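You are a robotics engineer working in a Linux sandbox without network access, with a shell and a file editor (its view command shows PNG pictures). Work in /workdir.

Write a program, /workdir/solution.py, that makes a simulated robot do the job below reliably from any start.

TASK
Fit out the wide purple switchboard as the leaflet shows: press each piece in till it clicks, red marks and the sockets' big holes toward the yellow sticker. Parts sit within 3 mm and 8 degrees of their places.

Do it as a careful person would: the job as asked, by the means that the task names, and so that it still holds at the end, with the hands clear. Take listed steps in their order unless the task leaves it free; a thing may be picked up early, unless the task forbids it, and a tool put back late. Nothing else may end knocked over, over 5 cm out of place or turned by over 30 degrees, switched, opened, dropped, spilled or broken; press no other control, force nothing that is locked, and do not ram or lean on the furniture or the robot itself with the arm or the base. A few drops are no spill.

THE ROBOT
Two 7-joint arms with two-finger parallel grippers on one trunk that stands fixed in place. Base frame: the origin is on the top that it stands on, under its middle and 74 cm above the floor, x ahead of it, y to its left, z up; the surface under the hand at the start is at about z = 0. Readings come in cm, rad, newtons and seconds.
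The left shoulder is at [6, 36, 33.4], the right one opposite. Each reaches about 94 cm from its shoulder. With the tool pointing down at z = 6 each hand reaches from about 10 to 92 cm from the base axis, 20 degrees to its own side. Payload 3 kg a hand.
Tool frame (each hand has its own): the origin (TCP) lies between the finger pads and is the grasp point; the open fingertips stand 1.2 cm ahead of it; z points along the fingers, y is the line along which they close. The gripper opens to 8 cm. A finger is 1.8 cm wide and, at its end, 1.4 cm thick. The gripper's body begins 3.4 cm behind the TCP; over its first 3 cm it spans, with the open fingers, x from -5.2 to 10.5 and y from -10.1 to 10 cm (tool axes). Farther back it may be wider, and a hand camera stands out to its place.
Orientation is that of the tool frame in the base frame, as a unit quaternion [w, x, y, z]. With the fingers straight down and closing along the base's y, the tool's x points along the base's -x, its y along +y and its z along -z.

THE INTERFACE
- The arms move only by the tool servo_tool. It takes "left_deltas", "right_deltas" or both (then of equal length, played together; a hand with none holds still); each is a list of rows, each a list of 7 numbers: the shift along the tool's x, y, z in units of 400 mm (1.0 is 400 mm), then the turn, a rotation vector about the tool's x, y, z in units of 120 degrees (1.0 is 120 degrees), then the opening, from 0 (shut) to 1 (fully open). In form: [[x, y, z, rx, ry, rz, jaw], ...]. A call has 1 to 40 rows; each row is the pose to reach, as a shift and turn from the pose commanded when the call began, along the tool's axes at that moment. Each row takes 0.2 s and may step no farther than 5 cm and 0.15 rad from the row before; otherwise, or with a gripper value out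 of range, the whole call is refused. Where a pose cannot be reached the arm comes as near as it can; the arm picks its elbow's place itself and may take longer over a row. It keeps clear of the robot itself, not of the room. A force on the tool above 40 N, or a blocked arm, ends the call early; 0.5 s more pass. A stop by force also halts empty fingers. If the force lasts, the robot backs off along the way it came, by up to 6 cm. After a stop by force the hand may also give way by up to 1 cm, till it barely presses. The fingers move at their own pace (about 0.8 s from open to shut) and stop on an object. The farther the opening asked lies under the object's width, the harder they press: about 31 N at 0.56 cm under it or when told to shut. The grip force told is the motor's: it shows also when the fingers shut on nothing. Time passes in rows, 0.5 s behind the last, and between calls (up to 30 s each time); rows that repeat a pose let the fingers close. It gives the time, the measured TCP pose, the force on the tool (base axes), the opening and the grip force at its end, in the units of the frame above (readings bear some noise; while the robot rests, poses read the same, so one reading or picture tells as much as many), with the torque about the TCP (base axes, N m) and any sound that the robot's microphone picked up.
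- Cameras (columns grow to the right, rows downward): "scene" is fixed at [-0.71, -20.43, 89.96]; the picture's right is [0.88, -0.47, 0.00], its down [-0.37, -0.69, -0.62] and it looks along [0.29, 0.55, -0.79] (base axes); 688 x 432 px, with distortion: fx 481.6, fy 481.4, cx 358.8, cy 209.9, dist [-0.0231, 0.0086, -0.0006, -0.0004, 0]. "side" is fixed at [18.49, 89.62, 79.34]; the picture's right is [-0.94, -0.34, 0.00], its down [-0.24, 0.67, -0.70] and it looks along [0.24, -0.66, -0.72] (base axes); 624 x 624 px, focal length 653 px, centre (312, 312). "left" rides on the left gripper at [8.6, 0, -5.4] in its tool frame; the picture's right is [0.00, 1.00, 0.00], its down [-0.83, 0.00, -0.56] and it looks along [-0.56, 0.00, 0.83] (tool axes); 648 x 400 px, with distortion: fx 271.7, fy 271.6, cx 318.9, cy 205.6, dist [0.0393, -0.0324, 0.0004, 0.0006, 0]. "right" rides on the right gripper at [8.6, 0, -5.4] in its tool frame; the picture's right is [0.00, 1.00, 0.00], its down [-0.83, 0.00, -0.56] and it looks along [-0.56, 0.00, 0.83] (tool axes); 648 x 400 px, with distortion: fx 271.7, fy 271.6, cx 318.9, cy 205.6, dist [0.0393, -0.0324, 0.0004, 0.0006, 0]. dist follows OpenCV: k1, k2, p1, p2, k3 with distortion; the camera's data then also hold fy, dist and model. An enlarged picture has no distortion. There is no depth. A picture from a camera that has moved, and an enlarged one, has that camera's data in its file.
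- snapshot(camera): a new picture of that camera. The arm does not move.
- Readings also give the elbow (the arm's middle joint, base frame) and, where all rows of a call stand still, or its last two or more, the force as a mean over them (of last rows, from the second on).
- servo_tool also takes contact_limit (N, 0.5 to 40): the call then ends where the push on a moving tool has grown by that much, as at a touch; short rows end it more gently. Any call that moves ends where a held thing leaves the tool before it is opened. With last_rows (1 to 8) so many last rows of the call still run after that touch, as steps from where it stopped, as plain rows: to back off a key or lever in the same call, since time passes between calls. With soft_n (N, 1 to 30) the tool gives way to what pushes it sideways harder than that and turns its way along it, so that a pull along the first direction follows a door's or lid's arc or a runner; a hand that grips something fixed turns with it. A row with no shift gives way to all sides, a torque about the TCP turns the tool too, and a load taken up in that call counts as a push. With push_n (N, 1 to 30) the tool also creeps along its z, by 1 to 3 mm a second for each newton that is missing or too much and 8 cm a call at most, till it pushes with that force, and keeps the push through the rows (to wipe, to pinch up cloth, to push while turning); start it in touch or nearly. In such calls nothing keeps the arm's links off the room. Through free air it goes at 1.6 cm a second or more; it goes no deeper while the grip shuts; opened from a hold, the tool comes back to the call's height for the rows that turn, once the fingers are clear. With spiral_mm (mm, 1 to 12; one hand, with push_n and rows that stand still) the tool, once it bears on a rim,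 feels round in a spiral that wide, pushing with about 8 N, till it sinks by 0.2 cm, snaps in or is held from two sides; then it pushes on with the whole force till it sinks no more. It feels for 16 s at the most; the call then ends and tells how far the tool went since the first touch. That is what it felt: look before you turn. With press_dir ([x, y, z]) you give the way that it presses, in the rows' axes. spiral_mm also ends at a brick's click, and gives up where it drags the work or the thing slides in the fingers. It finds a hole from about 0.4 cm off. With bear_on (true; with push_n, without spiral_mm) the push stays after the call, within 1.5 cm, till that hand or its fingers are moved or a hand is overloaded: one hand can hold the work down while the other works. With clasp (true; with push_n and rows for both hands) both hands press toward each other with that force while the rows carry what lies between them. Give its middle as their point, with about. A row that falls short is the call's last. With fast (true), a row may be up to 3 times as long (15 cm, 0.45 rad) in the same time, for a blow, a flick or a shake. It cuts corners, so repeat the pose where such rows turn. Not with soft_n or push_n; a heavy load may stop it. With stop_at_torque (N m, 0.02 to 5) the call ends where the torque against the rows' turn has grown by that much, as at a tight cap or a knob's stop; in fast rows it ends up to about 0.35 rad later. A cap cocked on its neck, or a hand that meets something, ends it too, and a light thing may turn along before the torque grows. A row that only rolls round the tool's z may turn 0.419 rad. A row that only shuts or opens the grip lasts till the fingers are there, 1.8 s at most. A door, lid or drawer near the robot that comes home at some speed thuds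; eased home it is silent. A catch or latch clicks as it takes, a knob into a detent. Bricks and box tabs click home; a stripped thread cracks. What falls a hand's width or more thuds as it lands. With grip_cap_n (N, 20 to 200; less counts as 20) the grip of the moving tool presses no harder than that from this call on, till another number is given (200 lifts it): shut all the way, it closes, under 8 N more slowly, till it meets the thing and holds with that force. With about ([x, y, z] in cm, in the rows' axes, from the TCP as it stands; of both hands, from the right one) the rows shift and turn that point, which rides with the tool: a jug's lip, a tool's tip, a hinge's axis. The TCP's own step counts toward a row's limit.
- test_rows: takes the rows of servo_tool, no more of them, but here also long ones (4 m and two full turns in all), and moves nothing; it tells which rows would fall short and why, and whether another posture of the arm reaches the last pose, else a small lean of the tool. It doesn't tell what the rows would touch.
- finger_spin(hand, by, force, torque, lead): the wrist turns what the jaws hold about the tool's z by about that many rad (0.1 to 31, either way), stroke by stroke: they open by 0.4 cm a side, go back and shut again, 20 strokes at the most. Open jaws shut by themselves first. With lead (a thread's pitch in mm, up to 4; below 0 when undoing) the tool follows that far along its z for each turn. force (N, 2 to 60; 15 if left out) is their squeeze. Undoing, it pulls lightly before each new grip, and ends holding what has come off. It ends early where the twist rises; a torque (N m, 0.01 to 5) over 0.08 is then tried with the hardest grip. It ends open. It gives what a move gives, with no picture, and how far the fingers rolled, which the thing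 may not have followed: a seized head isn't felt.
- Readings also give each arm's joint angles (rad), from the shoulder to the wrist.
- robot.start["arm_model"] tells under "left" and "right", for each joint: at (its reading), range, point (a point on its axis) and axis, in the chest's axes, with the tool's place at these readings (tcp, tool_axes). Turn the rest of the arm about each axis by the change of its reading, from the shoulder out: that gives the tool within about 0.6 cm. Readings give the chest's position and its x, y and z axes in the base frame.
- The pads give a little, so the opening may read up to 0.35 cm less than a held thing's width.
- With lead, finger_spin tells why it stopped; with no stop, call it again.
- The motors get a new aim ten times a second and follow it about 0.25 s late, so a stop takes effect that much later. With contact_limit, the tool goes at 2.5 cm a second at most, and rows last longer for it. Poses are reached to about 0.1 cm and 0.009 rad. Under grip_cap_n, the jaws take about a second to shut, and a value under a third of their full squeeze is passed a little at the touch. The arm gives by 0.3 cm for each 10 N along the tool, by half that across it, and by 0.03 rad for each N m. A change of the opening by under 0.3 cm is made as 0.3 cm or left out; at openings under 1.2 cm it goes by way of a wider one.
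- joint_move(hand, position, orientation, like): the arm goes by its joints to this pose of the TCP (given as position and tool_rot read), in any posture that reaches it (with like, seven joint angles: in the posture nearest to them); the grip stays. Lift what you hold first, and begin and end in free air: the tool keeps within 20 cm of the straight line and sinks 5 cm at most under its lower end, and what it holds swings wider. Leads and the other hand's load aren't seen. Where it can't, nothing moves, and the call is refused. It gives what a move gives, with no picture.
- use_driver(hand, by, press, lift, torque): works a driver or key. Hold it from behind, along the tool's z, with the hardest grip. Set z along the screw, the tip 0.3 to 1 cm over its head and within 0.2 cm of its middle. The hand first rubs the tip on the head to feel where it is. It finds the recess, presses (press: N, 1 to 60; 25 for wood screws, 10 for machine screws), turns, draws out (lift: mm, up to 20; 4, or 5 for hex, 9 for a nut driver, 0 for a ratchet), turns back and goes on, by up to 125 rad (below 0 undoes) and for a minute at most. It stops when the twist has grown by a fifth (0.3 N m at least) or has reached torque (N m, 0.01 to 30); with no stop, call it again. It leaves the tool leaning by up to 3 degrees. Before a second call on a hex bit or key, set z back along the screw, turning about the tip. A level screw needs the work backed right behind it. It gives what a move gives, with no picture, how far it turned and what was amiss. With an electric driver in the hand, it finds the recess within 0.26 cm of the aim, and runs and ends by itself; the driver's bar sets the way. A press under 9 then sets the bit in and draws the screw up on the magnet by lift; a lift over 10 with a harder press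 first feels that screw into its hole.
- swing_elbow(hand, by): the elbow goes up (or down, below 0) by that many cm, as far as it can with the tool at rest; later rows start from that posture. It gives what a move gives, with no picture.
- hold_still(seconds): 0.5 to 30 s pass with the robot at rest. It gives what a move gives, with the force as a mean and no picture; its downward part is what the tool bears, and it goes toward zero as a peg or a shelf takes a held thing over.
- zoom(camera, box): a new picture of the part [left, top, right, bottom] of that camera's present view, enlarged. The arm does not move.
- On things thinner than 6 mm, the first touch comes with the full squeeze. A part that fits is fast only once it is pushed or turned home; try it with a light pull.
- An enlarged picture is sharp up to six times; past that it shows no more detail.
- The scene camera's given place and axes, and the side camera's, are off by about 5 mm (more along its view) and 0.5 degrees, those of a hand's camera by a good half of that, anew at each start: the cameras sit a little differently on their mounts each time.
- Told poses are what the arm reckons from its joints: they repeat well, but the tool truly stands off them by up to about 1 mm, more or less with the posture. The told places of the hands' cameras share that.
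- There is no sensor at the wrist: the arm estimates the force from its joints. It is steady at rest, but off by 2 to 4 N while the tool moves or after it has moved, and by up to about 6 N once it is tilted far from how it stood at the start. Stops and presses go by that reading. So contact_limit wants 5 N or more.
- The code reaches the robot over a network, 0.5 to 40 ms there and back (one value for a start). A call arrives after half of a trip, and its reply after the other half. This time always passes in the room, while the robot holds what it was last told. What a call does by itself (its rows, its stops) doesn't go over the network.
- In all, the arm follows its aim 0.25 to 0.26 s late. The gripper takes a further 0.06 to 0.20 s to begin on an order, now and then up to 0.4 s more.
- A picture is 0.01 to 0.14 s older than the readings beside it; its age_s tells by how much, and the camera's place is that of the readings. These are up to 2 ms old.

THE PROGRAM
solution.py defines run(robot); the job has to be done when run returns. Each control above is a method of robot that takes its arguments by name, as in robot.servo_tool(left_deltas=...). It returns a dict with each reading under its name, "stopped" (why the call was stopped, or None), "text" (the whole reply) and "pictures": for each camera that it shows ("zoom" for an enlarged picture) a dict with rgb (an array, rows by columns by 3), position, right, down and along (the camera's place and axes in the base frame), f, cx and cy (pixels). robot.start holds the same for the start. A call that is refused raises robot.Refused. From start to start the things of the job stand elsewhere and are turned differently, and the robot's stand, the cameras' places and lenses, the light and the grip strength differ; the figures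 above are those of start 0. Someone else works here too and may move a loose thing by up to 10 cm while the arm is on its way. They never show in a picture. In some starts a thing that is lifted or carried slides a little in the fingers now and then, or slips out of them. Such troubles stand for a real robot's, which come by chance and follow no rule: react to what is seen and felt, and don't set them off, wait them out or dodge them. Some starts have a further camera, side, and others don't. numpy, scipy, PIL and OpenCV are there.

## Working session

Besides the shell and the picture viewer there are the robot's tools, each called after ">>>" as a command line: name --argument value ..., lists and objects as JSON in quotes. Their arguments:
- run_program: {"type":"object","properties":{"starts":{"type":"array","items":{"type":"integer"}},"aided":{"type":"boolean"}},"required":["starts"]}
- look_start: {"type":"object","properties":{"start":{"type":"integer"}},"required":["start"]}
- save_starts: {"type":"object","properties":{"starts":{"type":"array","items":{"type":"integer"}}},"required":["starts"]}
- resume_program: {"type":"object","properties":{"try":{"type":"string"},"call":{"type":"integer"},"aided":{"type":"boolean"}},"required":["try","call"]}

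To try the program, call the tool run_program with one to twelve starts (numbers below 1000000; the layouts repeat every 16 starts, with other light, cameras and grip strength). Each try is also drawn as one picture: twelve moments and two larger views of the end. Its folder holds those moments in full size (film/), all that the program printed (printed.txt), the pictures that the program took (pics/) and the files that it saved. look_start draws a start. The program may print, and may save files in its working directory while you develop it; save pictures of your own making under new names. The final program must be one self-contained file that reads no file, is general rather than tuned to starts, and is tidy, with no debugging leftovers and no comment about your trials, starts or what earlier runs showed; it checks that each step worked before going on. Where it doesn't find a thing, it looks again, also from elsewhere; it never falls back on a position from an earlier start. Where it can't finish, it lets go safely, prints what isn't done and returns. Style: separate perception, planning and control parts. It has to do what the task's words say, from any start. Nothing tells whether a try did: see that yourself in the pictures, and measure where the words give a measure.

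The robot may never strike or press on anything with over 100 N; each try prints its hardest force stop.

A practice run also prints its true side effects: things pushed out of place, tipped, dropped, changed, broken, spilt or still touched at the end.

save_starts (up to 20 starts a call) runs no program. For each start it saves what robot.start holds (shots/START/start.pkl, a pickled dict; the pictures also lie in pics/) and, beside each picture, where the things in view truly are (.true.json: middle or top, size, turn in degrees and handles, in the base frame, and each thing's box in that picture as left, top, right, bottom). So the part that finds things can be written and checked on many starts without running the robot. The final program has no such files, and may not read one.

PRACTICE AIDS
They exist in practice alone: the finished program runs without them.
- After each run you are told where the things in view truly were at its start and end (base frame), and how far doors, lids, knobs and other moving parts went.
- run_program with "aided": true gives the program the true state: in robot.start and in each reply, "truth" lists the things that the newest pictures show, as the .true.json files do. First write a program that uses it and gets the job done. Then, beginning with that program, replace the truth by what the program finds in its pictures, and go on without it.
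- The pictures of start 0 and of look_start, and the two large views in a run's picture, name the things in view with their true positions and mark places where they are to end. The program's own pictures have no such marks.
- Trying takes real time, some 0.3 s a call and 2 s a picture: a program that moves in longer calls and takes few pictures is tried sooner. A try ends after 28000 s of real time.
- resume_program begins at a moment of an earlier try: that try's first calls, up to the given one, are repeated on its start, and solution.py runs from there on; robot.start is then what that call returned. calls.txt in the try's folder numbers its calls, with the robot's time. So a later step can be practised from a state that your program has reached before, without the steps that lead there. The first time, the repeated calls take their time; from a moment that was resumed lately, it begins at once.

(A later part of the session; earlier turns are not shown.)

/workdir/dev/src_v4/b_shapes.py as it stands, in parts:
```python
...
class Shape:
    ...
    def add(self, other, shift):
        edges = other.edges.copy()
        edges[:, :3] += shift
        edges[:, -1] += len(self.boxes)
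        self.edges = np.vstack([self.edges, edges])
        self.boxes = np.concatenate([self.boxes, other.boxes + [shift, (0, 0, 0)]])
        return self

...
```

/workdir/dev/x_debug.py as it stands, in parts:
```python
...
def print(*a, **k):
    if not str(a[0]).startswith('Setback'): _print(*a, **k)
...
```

View /workdir/runs/046_start93/film.png

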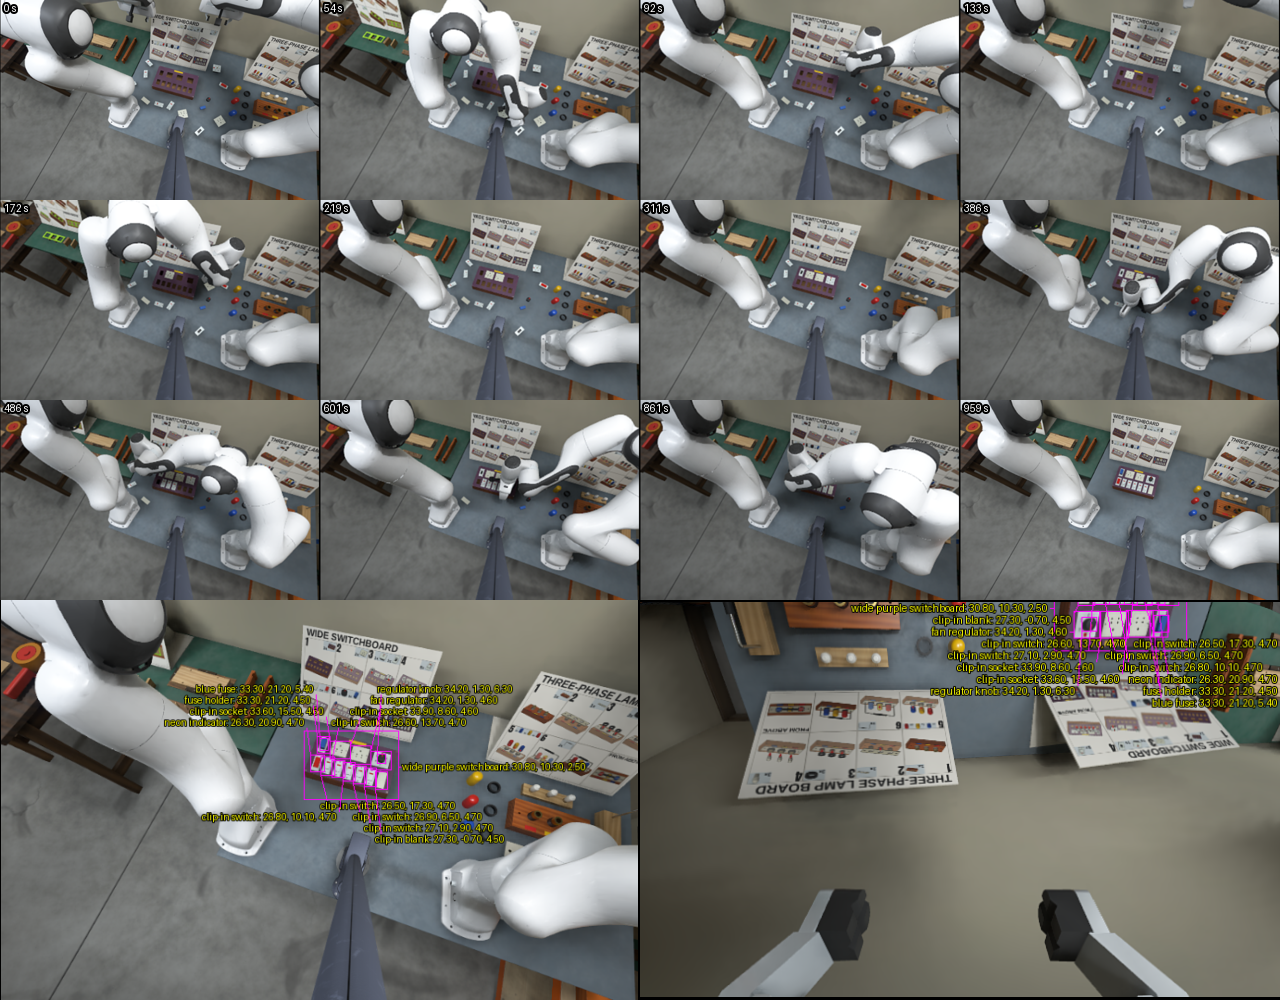

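```bash
cd /workdir; cat > dev/meas.py <<'E'
import numpy as np,sys
# board; 5 switches; blank; neon; 2 sockets; regulator; holder; knob; fuse   (x y z turn)
def check(name,txt):
    v=np.array(txt.replace(';',' ').split(),float).reshape(-1,4); b=v[0]; a=np.radians(b[3])
    R=np.array([[np.cos(a),-np.sin(a)],[np.sin(a),np.cos(a)]])
    kinds=['sw']*5+['bl','ne','so','so','re','ho','kn','fu']
    pl={'sw':[(3.6*i,-4) for i in range(-2,3)],'bl':[(10.8,-4)],'ne':[(-10.8,-4)],'so':[(-5.1,3),(1.8,3)],'re':[(9.1,3)],'ho':[(-10.8,3)],'kn':[(9.1,3)],'fu':[(-10.8,3)]}
    zz={'sw':4.7,'bl':4.55,'ne':4.7,'so':4.6,'re':4.6,'ho':4.5,'kn':6.3,'fu':5.4}
    used=set();E=[];A=[];Zs=[]
    for k,p in zip(kinds,v[1:]):
        q=(p[:2]-b[:2])@R; d=[np.linalg.norm(q-x) for x in pl[k]]; i=int(np.argmin(d)); used.add((k,i))
        per=360 if k in('sw','so','re','kn') else 180
        E.append(d[i]);A.append(abs((p[3]-b[3]+per/2)%per-per/2));Zs.append(abs(p[2]-zz[k]))
    print(name,'places',len(used),'max off %.1f mm'%(10*max(E)),'max turn %.0f'%max(A),'max dz %.1f mm'%(10*max(Zs)))
for l in sys.stdin:
    if l.strip(): check(*l.split(':'))
E
python3 dev/meas.py <<'E'
84: 31.9 9.4 2.5 -90;27.8 2.2 4.7 -90;27.9 9.4 4.7 -90;27.9 16.6 4.7 -90;27.9 13.0 4.7 -90;27.8 5.8 4.7 -90;27.8 -1.4 4.5 -90;27.9 20.2 4.7 90;34.9 7.5 4.6 -90;34.9 14.4 4.6 -90;34.8 0.2 4.6 -90;34.9 20.1 4.5 -90;34.8 0.2 6.3 -92;34.9 20.1 5.4 90
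85: 36.7 19.4 2.5 -90;32.6 26.6 4.7 -89;32.7 23.0 4.7 -89;32.7 15.8 4.7 -90;32.7 19.4 4.7 -89;32.8 12.2 4.7 -89;32.8 8.6 4.5 90;32.6 30.2 4.7 -89;39.7 17.6 4.6 -90;39.7 24.5 4.6 -90;39.8 10.3 4.6 -89;39.6 30.2 4.5 -89;39.8 10.3 6.3 -90;39.6 30.3 5.4 -89
86: 38.3 25.2 2.5 -91;34.2 21.7 4.7 -91;34.3 28.9 4.7 -91;34.4 32.5 4.7 -91;34.1 18.1 4.7 -91;34.3 25.3 4.7 -92;34.1 14.5 4.5 -91;34.5 36.1 4.7 90;41.2 23.4 4.6 -91;41.4 30.3 4.6 -91;41.1 16.1 4.6 -91;41.5 36.0 4.5 -91;41.1 16.1 6.3 -90;41.5 36.0 5.4 89
87: 34.8 13.4 2.5 -91;30.8 13.5 4.7 -91;30.9 20.7 4.7 -91;30.7 9.9 4.7 -91;30.8 17.1 4.7 -90;30.7 6.3 4.7 -91;30.7 2.7 4.5 89;30.9 24.3 4.7 89;37.8 11.6 4.6 -91;37.8 18.5 4.6 -91;37.7 4.3 4.6 -91;37.9 24.2 4.5 89;37.7 4.3 6.3 -90;37.9 24.2 5.4 89
88: 36.1 13.0 2.5 -89;32.0 20.1 4.7 -90;32.2 5.7 4.7 -89;32.1 9.3 4.7 -90;32.1 12.9 4.7 -89;32.1 16.5 4.7 -89;32.2 2.1 4.5 -89;32.0 23.7 4.7 91;39.1 11.2 4.6 -89;39.0 18.1 4.6 -89;39.2 3.9 4.6 -89;39.0 23.8 4.5 91;39.2 3.9 6.3 -88;39.0 23.8 5.4 -89
89: 41.1 11.0 2.5 -88;37.3 3.6 4.7 -88;37.1 10.8 4.7 -88;37.2 7.2 4.7 -89;37.0 14.4 4.7 -88;36.9 18.0 4.7 -88;37.4 0.0 4.5 91;36.8 21.6 4.7 -88;44.0 16.1 4.6 -88;44.2 9.2 4.6 -88;44.4 1.9 4.6 -89;43.8 21.8 4.5 -88;44.4 1.9 6.3 -88;43.9 21.8 5.4 -88
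90: 37.3 24.9 2.5 -89;33.4 17.6 4.7 -89;33.3 24.8 4.7 -89;33.3 28.4 4.7 -89;33.2 32.0 4.7 -90;33.4 21.2 4.7 -89;33.5 14.0 4.5 -89;33.2 35.6 4.7 91;40.3 23.1 4.6 -89;40.2 30.0 4.6 -89;40.4 15.8 4.6 -89;40.2 35.7 4.5 -89;40.4 15.8 6.3 -89;40.2 35.7 5.4 -89
91: 38.7 7.8 2.5 -96;34.8 8.2 4.7 -96;34.4 4.7 4.7 -95;34.0 1.1 4.7 -96;35.1 11.8 4.7 -96;35.5 15.4 4.7 -96;33.7 -2.5 4.5 -96;35.9 19.0 4.7 -96;42.2 12.6 4.6 -96;41.5 5.7 4.6 -96;40.8 -1.5 4.6 -96;42.8 18.3 4.5 -96;40.8 -1.5 6.3 -97;42.9 18.3 5.4 -96
93: 30.8 10.3 2.5 -88;26.5 17.3 4.7 -88;26.6 13.7 4.7 -88;26.9 6.5 4.7 -88;26.8 10.1 4.7 -87;27.1 2.9 4.7 -88;27.3 -0.7 4.5 -88;26.3 20.9 4.7 92;33.9 8.6 4.6 -87;33.6 15.5 4.6 -88;34.2 1.3 4.6 -88;33.3 21.2 4.5 92;34.2 1.3 6.3 -88;33.3 21.2 5.4 -88
95: 36.8 14.6 2.5 -90;32.8 14.6 4.7 -90;32.8 21.8 4.7 -90;32.8 7.4 4.7 -90;32.8 18.2 4.7 -90;32.8 11.0 4.7 -89;32.8 3.8 4.5 -90;32.8 25.4 4.7 -90;39.8 19.7 4.6 -90;39.8 12.8 4.6 -90;39.8 5.5 4.6 -90;39.8 25.4 4.5 91;39.8 5.5 6.3 -90;39.8 25.4 5.4 90
96: 38.3 25.9 2.5 -94;34.3 26.2 4.7 -94;33.8 19.0 4.7 -94;34.6 29.8 4.7 -94;34.8 33.4 4.7 -94;34.1 22.6 4.7 -94;33.6 15.4 4.5 -94;35.1 37.0 4.7 86;41.7 30.8 4.6 -94;41.2 23.9 4.6 -94;40.7 16.6 4.6 -94;42.0 36.5 4.5 87;40.7 16.6 6.3 -94;42.1 36.5 5.4 -93
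97: 33.4 8.9 2.5 -86;29.4 8.6 4.7 -86;29.1 12.2 4.7 -85;28.8 15.7 4.7 -86;29.7 5.0 4.7 -86;29.9 1.4 4.7 -85;30.2 -2.2 4.5 94;28.6 19.3 4.7 95;36.0 14.2 4.6 -86;36.5 7.3 4.6 -86;37.1 0.0 4.6 -86;35.5 19.9 4.5 95;37.1 0.0 6.3 -86;35.5 19.9 5.4 95
E
for s in 84 93 96; do echo == $s; grep -in "stop\|thud\|left the tool" runs/046_start$s/calls.txt | grep -vi "contact\|touch" | cut -c1-220 | head -8; done; head -5 runs/046_start96/calls.txt | cut -c1-250
```

```text
84 places 13 max off 1.4 mm max turn 2 max dz 0.5 mm
85 places 13 max off 1.4 mm max turn 1 max dz 0.5 mm
86 places 13 max off 0.9 mm max turn 1 max dz 0.5 mm
87 places 13 max off 1.0 mm max turn 1 max dz 0.5 mm
88 places 13 max off 1.0 mm max turn 1 max dz 0.5 mm
89 places 13 max off 2.0 mm max turn 1 max dz 0.5 mm
90 places 13 max off 1.0 mm max turn 1 max dz 0.5 mm
91 places 13 max off 1.1 mm max turn 1 max dz 0.5 mm
93 places 13 max off 1.4 mm max turn 1 max dz 0.5 mm
95 places 13 max off 0.0 mm max turn 1 max dz 0.5 mm
96 places 13 max off 0.6 mm max turn 1 max dz 0.5 mm
97 places 13 max off 1.5 mm max turn 1 max dz 0.5 mm
== 84
== 93
== 96
1 1.6 s servo_tool
2 1.6 s zoom
3 4.2 s servo_tool
4 4.3 s zoom
5 7.8 s joint_move
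```

>>> run_program --starts '[4098,4099,4108,4110,70002,70003,70012,70014,300004,300013,300000,300006]'

```text
start 4098: the program ran to its end; ended at 1018 s after 444 calls; force stops 3, the hardest at 40 N; side effects: none; picture: runs/047_start4098/film.png
truly, at the start (base frame, cm): wide purple switchboard middle [36.5, 34.5, 2.5], turned -90.0 degrees; clip-in switch middle [44.0, 54.4, 1.1], turned 28.0 degrees; clip-in switch middle [21.5, 52.8, 1.1], turned -78.0 degrees; clip-in switch middle [17.2, 59.2, 1.1], turned -71.0 degrees; clip-in switch middle [47.8, 39.9, 1.1], turned 7.0 degrees; clip-in switch middle [35.7, 59.9, 1.1], turned 131.0 degrees; clip-in blank middle [47.5, 62.4, 0.9], turned 97.0 degrees; neon indicator middle [17.4, 9.3, 1.1], turned -173.0 degrees; clip-in socket middle [22.1, 35.4, 0.8], turned -174.0 degrees; clip-in socket middle [33.3, 11.8, 0.8], turned -154.0 degrees; fan regulator middle [44.3, 12.4, 2.0], turned 123.0 degrees; fuse holder middle [14.0, 21.3, 0.9], turned 159.0 degrees; regulator knob middle [20.8, 28.3, 0.9], turned 120.0 degrees; blue fuse middle [24.6, 47.5, 1.4], turned 1.0 degrees; yellow lamp dome middle [44.0, -5.0, 2.9], turned -90.0 degrees; red lamp dome middle [35.5, -5.0, 2.9], turned -90.0 degrees
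truly, at the end (base frame, cm): wide purple switchboard middle [36.8, 34.7, 2.5], turned -90.0 degrees; clip-in switch middle [32.8, 34.7, 4.7], turned -90.0 degrees; clip-in switch middle [32.8, 38.3, 4.7], turned -90.0 degrees; clip-in switch middle [32.8, 27.5, 4.7], turned -89.0 degrees; clip-in switch middle [32.7, 41.9, 4.7], turned -90.0 degrees; clip-in switch middle [32.8, 31.1, 4.7], turned -90.0 degrees; clip-in blank middle [32.8, 23.9, 4.5], turned 90.0 degrees; neon indicator middle [32.7, 45.5, 4.7], turned 90.0 degrees; clip-in socket middle [39.8, 32.9, 4.6], turned -90.0 degrees; clip-in socket middle [39.7, 39.8, 4.6], turned -90.0 degrees; fan regulator middle [39.8, 25.6, 4.6], turned -90.0 degrees; fuse holder middle [39.7, 45.5, 4.5], turned -90.0 degrees; regulator knob middle [39.8, 25.6, 6.3], turned -90.0 degrees; blue fuse middle [39.8, 45.5, 5.4], turned 90.0 degrees
All parts are fitted.

start 4099: the program ran to its end; ended at 815 s after 400 calls; force stops 1, the hardest at 40 N; side effects: none; picture: runs/047_start4099/film.png
truly, at the start (base frame, cm): wide purple switchboard middle [35.8, 13.2, 2.5], turned -89.0 degrees; clip-in switch middle [17.4, 20.2, 1.1], turned -79.0 degrees; clip-in switch middle [17.0, 13.4, 1.1], turned 118.0 degrees; clip-in switch middle [47.7, 6.9, 1.1], turned -178.0 degrees; clip-in switch middle [39.6, 32.5, 1.1], turned -18.0 degrees; clip-in switch middle [20.0, 26.9, 1.1], turned -160.0 degrees; clip-in blank middle [54.3, 42.6, 0.9], turned 32.0 degrees; neon indicator middle [27.9, -5.4, 1.1], turned -93.0 degrees; clip-in socket middle [53.4, -15.2, 0.8], turned 55.0 degrees; clip-in socket middle [24.8, -12.5, 0.8], turned 1.0 degrees; fan regulator middle [39.7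, -10.4, 2.0], turned 93.0 degrees; fuse holder middle [12.7, 1.0, 0.9], turned 117.0 degrees; regulator knob middle [47.0, -1.9, 0.9], turned 80.0 degrees; blue fuse middle [24.1, 10.2, 1.4], turned 147.0 degrees; switchboard leaflet middle [61.9, 14.5, 13.3], turned -90.0 degrees; yellow lamp dome middle [44.0, -25.0, 2.9], turned -90.0 degrees
truly, at the end (base frame, cm): wide purple switchboard middle [36.6, 13.5, 2.5], turned -89.0 degrees; clip-in switch middle [32.4, 20.6, 4.7], turned -89.0 degrees; clip-in switch middle [32.6, 13.4, 4.7], turned -89.0 degrees; clip-in switch middle [32.5, 17.0, 4.7], turned -89.0 degrees; clip-in switch middle [32.7, 6.2, 4.7], turned -89.0 degrees; clip-in switch middle [32.6, 9.8, 4.7], turned -89.0 degrees; clip-in blank middle [32.8, 2.6, 4.5], turned -89.0 degrees; neon indicator middle [32.3, 24.2, 4.7], turned -89.0 degrees; clip-in socket middle [39.5, 18.7, 4.6], turned -89.0 degrees; clip-in socket middle [39.6, 11.8, 4.6], turned -89.0 degrees; fan regulator middle [39.8, 4.5, 4.6], turned -89.0 degrees; fuse holder middle [39.3, 24.4, 4.5], turned 91.0 degrees; regulator knob middle [39.8, 4.5, 6.3], turned -89.0 degrees; blue fuse middle [39.4, 24.4, 5.4], turned 91.0 degrees
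All parts are fitted.

start 4108: the program ran to its end; ended at 930 s after 451 calls; force stops 0; side effects: none; picture: runs/047_start4108/film.png
truly, at the start (base frame, cm): wide purple switchboard middle [31.3, 11.6, 2.5], turned -94.0 degrees; clip-in switch middle [14.7, 6.2, 1.1], turned 67.0 degrees; clip-in switch middle [16.9, 23.8, 1.1], turned 122.0 degrees; clip-in switch middle [40.5, 33.3, 1.1], turned 8.0 degrees; clip-in switch middle [57.8, 36.6, 1.1], turned -52.0 degrees; clip-in switch middle [24.2, 35.6, 1.1], turned 59.0 degrees; clip-in blank middle [33.6, 33.4, 0.9], turned 156.0 degrees; neon indicator middle [16.7, -16.2, 1.1], turned -109.0 degrees; clip-in socket middle [2.6, -11.4, 0.8], turned 167.0 degrees; clip-in socket middle [12.5, 14.8, 0.8], turned 30.0 degrees; fan regulator middle [32.2, -11.0, 2.0], turned -22.0 degrees; fuse holder middle [31.0, -19.7, 0.9], turned 23.0 degrees; regulator knob middle [24.2, -14.8, 0.9], turned 28.0 degrees; blue fuse middle [7.9, 22.9, 1.4], turned 101.0 degrees; switchboard leaflet middle [56.9, 9.5, 13.3], turned -90.0 degrees; long side middle [45.0, 51.0, 2.0], turned -2.0 degrees
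truly, at the end (base frame, cm): wide purple switchboard middle [31.7, 11.7, 2.5], turned -95.0 degrees; clip-in switch middle [27.7, 12.0, 4.7], turned -95.0 degrees; clip-in switch middle [28.0, 15.6, 4.7], turned -93.0 degrees; clip-in switch middle [28.3, 19.2, 4.7], turned -95.0 degrees; clip-in switch middle [27.1, 4.8, 4.7], turned -95.0 degrees; clip-in switch middle [27.4, 8.4, 4.7], turned -95.0 degrees; clip-in blank middle [26.8, 1.3, 4.5], turned 85.0 degrees; neon indicator middle [28.6, 22.8, 4.7], turned -95.0 degrees; clip-in socket middle [34.5, 9.6, 4.6], turned -95.0 degrees; clip-in socket middle [35.1, 16.5, 4.6], turned -95.0 degrees; fan regulator middle [33.9, 2.4, 4.6], turned -95.0 degrees; fuse holder middle [35.5, 22.2, 4.5], turned 85.0 degrees; regulator knob middle [33.9, 2.4, 6.3], turned -94.0 degrees; blue fuse middle [35.6, 22.2, 5.4], turned 85.0 degrees
All parts are fitted.

start 4110: the program ran to its end; ended at 1175 s after 555 calls; force stops 0; side effects: pl dome tipped; pl dome was pushed out of place; picture: runs/047_start4110/film.png
truly, at the start (base frame, cm): wide purple switchboard middle [31.5, 9.5, 2.5], turned -90.0 degrees; clip-in switch middle [31.3, 34.1, 1.1], turned -178.0 degrees; clip-in switch middle [57.1, 37.9, 1.1], turned -105.0 degrees; clip-in switch middle [39.4, 29.4, 1.1], turned -107.0 degrees; clip-in switch middle [17.9, 27.9, 1.1], turned 46.0 degrees; clip-in switch middle [24.1, 36.7, 1.1], turned 72.0 degrees; clip-in blank middle [43.0, 22.7, 0.9], turned -177.0 degrees; neon indicator middle [41.9, -21.8, 1.1], turned 72.0 degrees; clip-in socket middle [17.2, -12.4, 0.8], turned -69.0 degrees; clip-in socket middle [34.1, -10.5, 0.8], turned 75.0 degrees; fan regulator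 middle [27.9, -19.8, 2.0], turned 144.0 degrees; fuse holder middle [41.7, -10.9, 0.9], turned -176.0 degrees; regulator knob middle [24.1, -12.1, 0.9], turned 15.0 degrees; blue fuse middle [14.7, -0.4, 1.4], turned -20.0 degrees; long side middle [45.0, 51.0, 2.0], turned -2.0 degrees; switchboard leaflet middle [56.9, 9.5, 13.3], turned -90.0 degrees
truly, at the end (base frame, cm): wide purple switchboard middle [24.9, -7.4, 2.5], turned 135.0 degrees; clip-in switch middle [30.2, -7.1, 4.7], turned 135.0 degrees; clip-in switch middle [22.6, 0.5, 4.7], turned 135.0 degrees; clip-in switch middle [32.8, -9.6, 4.7], turned 135.0 degrees; clip-in switch middle [27.7, -4.5, 4.7], turned 135.0 degrees; clip-in switch middle [25.1, -2.0, 4.7], turned 135.0 degrees; clip-in blank middle [20.0, 3.1, 4.5], turned -45.0 degrees; neon indicator middle [35.3, -12.2, 4.7], turned -45.0 degrees; clip-in socket middle [26.4, -13.1, 4.6], turned 136.0 degrees; clip-in socket middle [21.5, -8.2, 4.6], turned 135.0 degrees; fan regulator middle [16.3, -3.1, 4.6], turned 135.0 degrees; fuse holder middle [30.4, -17.1, 4.5], turned 136.0 degrees; regulator knob middle [16.3, -3.1, 6.3], turned 138.0 degrees; blue fuse middle [30.4, -17.2, 5.4], turned -44.0 degrees
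Setback: the switch has to be taken in another way.
Setback: the switchboard is not where it was.
Setback: something is in the way of the right hand.
Setback: the switchboard is not where it was.
All parts are fitted.

start 70002: the program ran to its end; ended at 1142 s after 485 calls; force stops 4, the hardest at 40 N; side effects: none; picture: runs/047_start70002/film.png
truly, at the start (base frame, cm): wide purple switchboard middle [36.5, 34.5, 2.5], turned -90.0 degrees; clip-in switch middle [44.0, 54.4, 1.1], turned 28.0 degrees; clip-in switch middle [21.5, 52.8, 1.1], turned -78.0 degrees; clip-in switch middle [17.2, 59.2, 1.1], turned -71.0 degrees; clip-in switch middle [47.8, 39.9, 1.1], turned 7.0 degrees; clip-in switch middle [35.7, 59.9, 1.1], turned 131.0 degrees; clip-in blank middle [47.5, 62.4, 0.9], turned 97.0 degrees; neon indicator middle [17.4, 9.3, 1.1], turned -173.0 degrees; clip-in socket middle [22.1, 35.4, 0.8], turned -174.0 degrees; clip-in socket middle [33.3, 11.8, 0.8], turned -154.0 degrees; fan regulator middle [44.3, 12.4, 2.0], turned 123.0 degrees; fuse holder middle [14.0, 21.3, 0.9], turned 159.0 degrees; regulator knob middle [20.8, 28.3, 0.9], turned 120.0 degrees; blue fuse middle [24.6, 47.5, 1.4], turned 1.0 degrees; yellow lamp dome middle [44.0, -5.0, 2.9], turned -90.0 degrees; red lamp dome middle [35.5, -5.0, 2.9], turned -90.0 degrees
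truly, at the end (base frame, cm): wide purple switchboard middle [37.5, 35.5, 2.5], turned -90.0 degrees; clip-in switch middle [33.5, 35.5, 4.7], turned -90.0 degrees; clip-in switch middle [33.5, 39.1, 4.7], turned -90.0 degrees; clip-in switch middle [33.5, 28.3, 4.7], turned -90.0 degrees; clip-in switch middle [33.5, 42.7, 4.7], turned -90.0 degrees; clip-in switch middle [33.5, 31.9, 4.7], turned -90.0 degrees; clip-in blank middle [33.5, 24.7, 4.5], turned 91.0 degrees; neon indicator middle [33.5, 46.3, 4.7], turned 90.0 degrees; clip-in socket middle [40.5, 33.7, 4.6], turned -90.0 degrees; clip-in socket middle [40.5, 40.6, 4.6], turned -90.0 degrees; fan regulator middle [40.5, 26.4, 4.6], turned -90.0 degrees; fuse holder middle [40.5, 46.3, 4.5], turned -90.0 degrees; regulator knob middle [40.5, 26.4, 6.3], turned -91.0 degrees; blue fuse middle [40.6, 46.3, 5.4], turned -90.0 degrees
Setback: the fingers met something beside the regulator.
All parts are fitted.

start 70003: the program ran to its end; ended at 832 s after 409 calls; force stops 0; side effects: none; picture: runs/047_start70003/film.png
truly, at the start (base frame, cm): wide purple switchboard middle [35.8, 13.2, 2.5], turned -89.0 degrees; clip-in switch middle [17.4, 20.2, 1.1], turned -79.0 degrees; clip-in switch middle [17.0, 13.4, 1.1], turned 118.0 degrees; clip-in switch middle [47.7, 6.9, 1.1], turned -178.0 degrees; clip-in switch middle [39.6, 32.5, 1.1], turned -18.0 degrees; clip-in switch middle [20.0, 26.9, 1.1], turned -160.0 degrees; clip-in blank middle [54.3, 42.6, 0.9], turned 32.0 degrees; neon indicator middle [27.9, -5.4, 1.1], turned -93.0 degrees; clip-in socket middle [53.4, -15.2, 0.8], turned 55.0 degrees; clip-in socket middle [24.8, -12.5, 0.8], turned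 1.0 degrees; fan regulator middle [39.7, -10.4, 2.0], turned 93.0 degrees; fuse holder middle [12.7, 1.0, 0.9], turned 117.0 degrees; regulator knob middle [47.0, -1.9, 0.9], turned 80.0 degrees; blue fuse middle [24.1, 10.2, 1.4], turned 147.0 degrees; switchboard leaflet middle [61.9, 14.5, 13.3], turned -90.0 degrees; yellow lamp dome middle [44.0, -25.0, 2.9], turned -90.0 degrees
truly, at the end (base frame, cm): wide purple switchboard middle [36.6, 13.3, 2.5], turned -89.0 degrees; clip-in switch middle [32.5, 20.4, 4.7], turned -89.0 degrees; clip-in switch middle [32.6, 13.2, 4.7], turned -89.0 degrees; clip-in switch middle [32.5, 16.8, 4.7], turned -89.0 degrees; clip-in switch middle [32.6, 6.0, 4.7], turned -90.0 degrees; clip-in switch middle [32.6, 9.6, 4.7], turned -89.0 degrees; clip-in blank middle [32.7, 2.4, 4.5], turned -89.0 degrees; neon indicator middle [32.4, 24.0, 4.7], turned -89.0 degrees; clip-in socket middle [39.5, 18.4, 4.6], turned -89.0 degrees; clip-in socket middle [39.6, 11.5, 4.6], turned -89.0 degrees; fan regulator middle [39.7, 4.2, 4.6], turned -89.0 degrees; fuse holder middle [39.4, 24.1, 4.5], turned 91.0 degrees; regulator knob middle [39.7, 4.2, 6.3], turned -88.0 degrees; blue fuse middle [39.5, 24.1, 5.4], turned 91.0 degrees
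Setback: the fuse has to be taken in another way.
All parts are fitted.

start 70012: the program ran to its end; ended at 963 s after 459 calls; force stops 1, the hardest at 40 N; side effects: none; picture: runs/047_start70012/film.png
truly, at the start (base frame, cm): wide purple switchboard middle [31.3, 11.6, 2.5], turned -94.0 degrees; clip-in switch middle [14.7, 6.2, 1.1], turned 67.0 degrees; clip-in switch middle [16.9, 23.8, 1.1], turned 122.0 degrees; clip-in switch middle [40.5, 33.3, 1.1], turned 8.0 degrees; clip-in switch middle [57.8, 36.6, 1.1], turned -52.0 degrees; clip-in switch middle [24.2, 35.6, 1.1], turned 59.0 degrees; clip-in blank middle [33.6, 33.4, 0.9], turned 156.0 degrees; neon indicator middle [16.7, -16.2, 1.1], turned -109.0 degrees; clip-in socket middle [2.6, -11.4, 0.8], turned 167.0 degrees; clip-in socket middle [12.5, 14.8, 0.8], turned 30.0 degrees; fan regulator middle [32.2, -11.0, 2.0], turned -22.0 degrees; fuse holder middle [31.0, -19.7, 0.9], turned 23.0 degrees; regulator knob middle [24.2, -14.8, 0.9], turned 28.0 degrees; blue fuse middle [7.9, 22.9, 1.4], turned 101.0 degrees; switchboard leaflet middle [56.9, 9.5, 13.3], turned -90.0 degrees; long side middle [45.0, 51.0, 2.0], turned -2.0 degrees
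truly, at the end (base frame, cm): wide purple switchboard middle [31.8, 11.7, 2.5], turned -94.0 degrees; clip-in switch middle [27.8, 12.0, 4.7], turned -94.0 degrees; clip-in switch middle [28.1, 15.6, 4.7], turned -95.0 degrees; clip-in switch middle [28.3, 19.1, 4.7], turned -94.0 degrees; clip-in switch middle [27.3, 4.8, 4.7], turned -94.0 degrees; clip-in switch middle [27.6, 8.4, 4.7], turned -94.0 degrees; clip-in blank middle [27.0, 1.2, 4.5], turned 86.0 degrees; neon indicator middle [28.6, 22.7, 4.7], turned -94.0 degrees; clip-in socket middle [34.7, 9.7, 4.6], turned -94.0 degrees; clip-in socket middle [35.2, 16.5, 4.6], turned -94.0 degrees; fan regulator middle [34.2, 2.4, 4.6], turned -94.0 degrees; fuse holder middle [35.6, 22.2, 4.5], turned 86.0 degrees; regulator knob middle [34.2, 2.4, 6.3], turned -95.0 degrees; blue fuse middle [35.6, 22.2, 5.4], turned 86.0 degrees
All parts are fitted.

start 70014: the program ran to its end; ended at 710 s after 379 calls; force stops 1, the hardest at 40 N; side effects: none; picture: runs/047_start70014/film.png
truly, at the start (base frame, cm): wide purple switchboard middle [31.5, 9.5, 2.5], turned -90.0 degrees; clip-in switch middle [31.3, 34.1, 1.1], turned -178.0 degrees; clip-in switch middle [57.1, 37.9, 1.1], turned -105.0 degrees; clip-in switch middle [39.4, 29.4, 1.1], turned -107.0 degrees; clip-in switch middle [17.9, 27.9, 1.1], turned 46.0 degrees; clip-in switch middle [24.1, 36.7, 1.1], turned 72.0 degrees; clip-in blank middle [43.0, 22.7, 0.9], turned -177.0 degrees; neon indicator middle [41.9, -21.8, 1.1], turned 72.0 degrees; clip-in socket middle [17.2, -12.4, 0.8], turned -69.0 degrees; clip-in socket middle [34.1, -10.5, 0.8], turned 75.0 degrees; fan regulator middle [27.9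, -19.8, 2.0], turned 144.0 degrees; fuse holder middle [41.7, -10.9, 0.9], turned -176.0 degrees; regulator knob middle [24.1, -12.1, 0.9], turned 15.0 degrees; blue fuse middle [14.7, -0.4, 1.4], turned -20.0 degrees; switchboard leaflet middle [56.9, 9.5, 13.3], turned -90.0 degrees; long side middle [45.0, 51.0, 2.0], turned -2.0 degrees
truly, at the end (base frame, cm): wide purple switchboard middle [31.6, 9.5, 2.5], turned -90.0 degrees; clip-in switch middle [27.6, 13.1, 4.7], turned -90.0 degrees; clip-in switch middle [27.5, 2.3, 4.7], turned -89.0 degrees; clip-in switch middle [27.6, 16.7, 4.7], turned -90.0 degrees; clip-in switch middle [27.6, 9.5, 4.7], turned -90.0 degrees; clip-in switch middle [27.5, 5.9, 4.7], turned -89.0 degrees; clip-in blank middle [27.5, -1.3, 4.5], turned 90.0 degrees; neon indicator middle [27.6, 20.3, 4.7], turned 90.0 degrees; clip-in socket middle [34.6, 14.6, 4.6], turned -90.0 degrees; clip-in socket middle [34.6, 7.7, 4.6], turned -90.0 degrees; fan regulator middle [34.5, 0.4, 4.6], turned -90.0 degrees; fuse holder middle [34.6, 20.3, 4.5], turned -90.0 degrees; regulator knob middle [34.5, 0.4, 6.3], turned -90.0 degrees; blue fuse middle [34.6, 20.3, 5.4], turned -90.0 degrees
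Setback: the switch has to be taken in another way.
All parts are fitted.

start 300004: the program ran to its end; ended at 935 s after 441 calls; force stops 2, the hardest at 40 N; side effects: none; picture: runs/047_start300004/film.png
truly, at the start (base frame, cm): wide purple switchboard middle [31.5, 9.5, 2.5], turned -90.0 degrees; clip-in switch middle [3.2, 23.2, 1.1], turned -168.0 degrees; clip-in switch middle [50.0, 36.6, 1.1], turned -64.0 degrees; clip-in switch middle [42.7, 24.4, 1.1], turned -173.0 degrees; clip-in switch middle [10.0, 17.3, 1.1], turned -171.0 degrees; clip-in switch middle [24.7, 34.3, 1.1], turned -142.0 degrees; clip-in blank middle [33.3, 33.2, 0.9], turned -75.0 degrees; neon indicator middle [44.9, -20.4, 1.1], turned -105.0 degrees; clip-in socket middle [14.3, -14.1, 0.8], turned 138.0 degrees; clip-in socket middle [27.4, -11.5, 0.8], turned -15.0 degrees; fan regulator middle [40.4, -10.0, 2.0], turned -105.0 degrees; fuse holder middle [30.5, -20.0, 0.9], turned 53.0 degrees; regulator knob middle [14.7, 7.0, 0.9], turned 34.0 degrees; blue fuse middle [20.2, 1.9, 1.4], turned 31.0 degrees; switchboard leaflet middle [56.9, 9.5, 13.3], turned -90.0 degrees; long side middle [45.0, 51.0, 2.0], turned -2.0 degrees
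truly, at the end (base frame, cm): wide purple switchboard middle [31.9, 9.4, 2.5], turned -90.0 degrees; clip-in switch middle [27.9, 2.2, 4.7], turned -90.0 degrees; clip-in switch middle [27.9, 9.4, 4.7], turned -89.0 degrees; clip-in switch middle [27.8, 16.6, 4.7], turned -90.0 degrees; clip-in switch middle [27.9, 5.8, 4.7], turned -89.0 degrees; clip-in switch middle [27.9, 13.0, 4.7], turned -90.0 degrees; clip-in blank middle [28.0, -1.4, 4.5], turned -90.0 degrees; neon indicator middle [27.8, 20.2, 4.7], turned -90.0 degrees; clip-in socket middle [34.9, 7.6, 4.6], turned -90.0 degrees; clip-in socket middle [34.8, 14.5, 4.6], turned -90.0 degrees; fan regulator middle [34.9, 0.3, 4.6], turned -90.0 degrees; fuse holder middle [34.8, 20.2, 4.5], turned 90.0 degrees; regulator knob middle [34.9, 0.3, 6.3], turned -90.0 degrees; blue fuse middle [34.8, 20.2, 5.4], turned 90.0 degrees
Setback: the fingers did not close on the switch.
Setback: the left arm finds no free way.
All parts are fitted.

start 300013: the program ran to its end; ended at 1057 s after 493 calls; force stops 0; side effects: none; picture: runs/047_start300013/film.png
truly, at the start (base frame, cm): wide purple switchboard middle [30.4, 10.4, 2.5], turned -88.0 degrees; clip-in switch middle [30.6, 32.3, 1.1], turned -70.0 degrees; clip-in switch middle [14.3, 8.5, 1.1], turned -105.0 degrees; clip-in switch middle [12.6, 15.8, 1.1], turned 0.0 degrees; clip-in switch middle [39.7, 33.3, 1.1], turned -30.0 degrees; clip-in switch middle [19.8, 38.0, 1.1], turned 49.0 degrees; clip-in blank middle [12.2, 24.9, 0.9], turned -20.0 degrees; neon indicator middle [39.3, -21.1, 1.1], turned 166.0 degrees; clip-in socket middle [14.7, -23.5, 0.8], turned 138.0 degrees; clip-in socket middle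 [11.6, -0.6, 0.8], turned 120.0 degrees; fan regulator middle [50.3, -13.8, 2.0], turned 7.0 degrees; fuse holder middle [4.7, -13.2, 0.9], turned 60.0 degrees; regulator knob middle [26.5, -13.7, 0.9], turned -115.0 degrees; blue fuse middle [19.4, -11.4, 1.4], turned -144.0 degrees; long side middle [45.0, 51.0, 2.0], turned -2.0 degrees; switchboard leaflet middle [54.9, 14.6, 13.3], turned -86.0 degrees
truly, at the end (base frame, cm): wide purple switchboard middle [30.7, 10.4, 2.5], turned -88.0 degrees; clip-in switch middle [26.4, 17.4, 4.7], turned -88.0 degrees; clip-in switch middle [26.5, 13.8, 4.7], turned -88.0 degrees; clip-in switch middle [26.9, 6.6, 4.7], turned -88.0 degrees; clip-in switch middle [26.7, 10.2, 4.7], turned -88.0 degrees; clip-in switch middle [27.0, 3.0, 4.7], turned -87.0 degrees; clip-in blank middle [27.2, -0.6, 4.5], turned 93.0 degrees; neon indicator middle [26.2, 21.0, 4.7], turned -88.0 degrees; clip-in socket middle [33.8, 8.7, 4.6], turned -87.0 degrees; clip-in socket middle [33.5, 15.6, 4.6], turned -88.0 degrees; fan regulator middle [34.1, 1.4, 4.6], turned -87.0 degrees; fuse holder middle [33.2, 21.3, 4.5], turned 93.0 degrees; regulator knob middle [34.1, 1.4, 6.3], turned -85.0 degrees; blue fuse middle [33.2, 21.3, 5.4], turned -87.0 degrees
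Setback: the blank has to be taken in another way.
Setback: the right hand does not reach the blank.
Setback: the right hand does not reach the blank.
All parts are fitted.

start 300000: the program ran to its end; ended at 826 s after 416 calls; force stops 1, the hardest at 40 N; side effects: none; picture: runs/047_start300000/film.png
truly, at the start (base frame, cm): wide purple switchboard middle [37.7, 25.7, 2.5], turned -93.0 degrees; clip-in switch middle [21.5, 39.4, 1.1], turned 59.0 degrees; clip-in switch middle [47.3, 49.3, 1.1], turned -97.0 degrees; clip-in switch middle [23.5, 32.2, 1.1], turned 116.0 degrees; clip-in switch middle [15.0, 25.1, 1.1], turned -74.0 degrees; clip-in switch middle [34.8, 48.4, 1.1], turned -159.0 degrees; clip-in blank middle [59.0, 53.3, 0.9], turned -113.0 degrees; neon indicator middle [21.4, 17.1, 1.1], turned 142.0 degrees; clip-in socket middle [25.5, 2.1, 0.8], turned 50.0 degrees; clip-in socket middle [36.7, 4.8, 0.8], turned 32.0 degrees; fan regulator middle [10.4, 9.7, 2.0], turned 147.0 degrees; fuse holder middle [45.2, -4.5, 0.9], turned 110.0 degrees; regulator knob middle [21.8, 25.5, 0.9], turned -139.0 degrees; blue fuse middle [23.3, 11.0, 1.4], turned -75.0 degrees; yellow lamp dome middle [44.0, -15.0, 2.9], turned -90.0 degrees; red lamp dome middle [35.5, -15.0, 2.9], turned -90.0 degrees
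truly, at the end (base frame, cm): wide purple switchboard middle [37.7, 26.0, 2.5], turned -93.0 degrees; clip-in switch middle [33.8, 26.3, 4.7], turned -93.0 degrees; clip-in switch middle [33.4, 19.1, 4.7], turned -93.0 degrees; clip-in switch middle [33.9, 29.9, 4.7], turned -93.0 degrees; clip-in switch middle [34.1, 33.5, 4.7], turned -93.0 degrees; clip-in switch middle [33.6, 22.7, 4.7], turned -93.0 degrees; clip-in blank middle [33.2, 15.5, 4.5], turned -93.0 degrees; neon indicator middle [34.3, 37.0, 4.7], turned 87.0 degrees; clip-in socket middle [41.0, 31.0, 4.6], turned -93.0 degrees; clip-in socket middle [40.6, 24.1, 4.6], turned -93.0 degrees; fan regulator middle [40.3, 16.8, 4.6], turned -93.0 degrees; fuse holder middle [41.3, 36.7, 4.5], turned -93.0 degrees; regulator knob middle [40.3, 16.8, 6.3], turned -92.0 degrees; blue fuse middle [41.4, 36.7, 5.4], turned -93.0 degrees
Setback: the switch has to be taken in another way.
Setback: the switch has to be taken in another way.
All parts are fitted.

start 300006: the program ran to its end; ended at 1116 s after 507 calls; force stops 0; side effects: none; picture: runs/047_start300006/film.png
truly, at the start (base frame, cm): wide purple switchboard middle [37.7, 24.7, 2.5], turned -91.0 degrees; clip-in switch middle [16.2, 46.5, 1.1], turned -107.0 degrees; clip-in switch middle [42.2, 45.7, 1.1], turned 106.0 degrees; clip-in switch middle [10.5, 22.4, 1.1], turned -152.0 degrees; clip-in switch middle [59.8, 52.1, 1.1], turned -142.0 degrees; clip-in switch middle [20.8, 54.0, 1.1], turned 19.0 degrees; clip-in blank middle [21.0, 30.3, 0.9], turned -112.0 degrees; neon indicator middle [11.1, 4.6, 1.1], turned 130.0 degrees; clip-in socket middle [26.5, 4.8, 0.8], turned 8.0 degrees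; clip-in socket middle [41.6, 5.2, 0.8], turned -96.0 degrees; fan regulator middle [43.9, -3.3, 2.0], turned 77.0 degrees; fuse holder middle [32.4, -3.4, 0.9], turned 14.0 degrees; regulator knob middle [16.6, 19.5, 0.9], turned -110.0 degrees; blue fuse middle [22.4, 17.8, 1.4], turned 35.0 degrees; switchboard leaflet middle [61.9, 24.5, 13.3], turned -90.0 degrees; yellow lamp dome middle [44.0, -15.0, 2.9], turned -90.0 degrees
truly, at the end (base frame, cm): wide purple switchboard middle [38.4, 25.2, 2.5], turned -91.0 degrees; clip-in switch middle [34.3, 21.7, 4.7], turned -91.0 degrees; clip-in switch middle [34.4, 28.9, 4.7], turned -91.0 degrees; clip-in switch middle [34.5, 32.5, 4.7], turned -91.0 degrees; clip-in switch middle [34.2, 18.1, 4.7], turned -91.0 degrees; clip-in switch middle [34.4, 25.3, 4.7], turned -91.0 degrees; clip-in blank middle [34.1, 14.5, 4.5], turned -91.0 degrees; neon indicator middle [34.6, 36.1, 4.7], turned -91.0 degrees; clip-in socket middle [41.3, 23.4, 4.6], turned -91.0 degrees; clip-in socket middle [41.5, 30.3, 4.6], turned -91.0 degrees; fan regulator middle [41.2, 16.1, 4.6], turned -91.0 degrees; fuse holder middle [41.6, 36.0, 4.5], turned 88.0 degrees; regulator knob middle [41.2, 16.1, 6.3], turned -91.0 degrees; blue fuse middle [41.6, 36.0, 5.4], turned 89.0 degrees
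Setback: a part slipped out of the right hand.
All parts are fitted.
```

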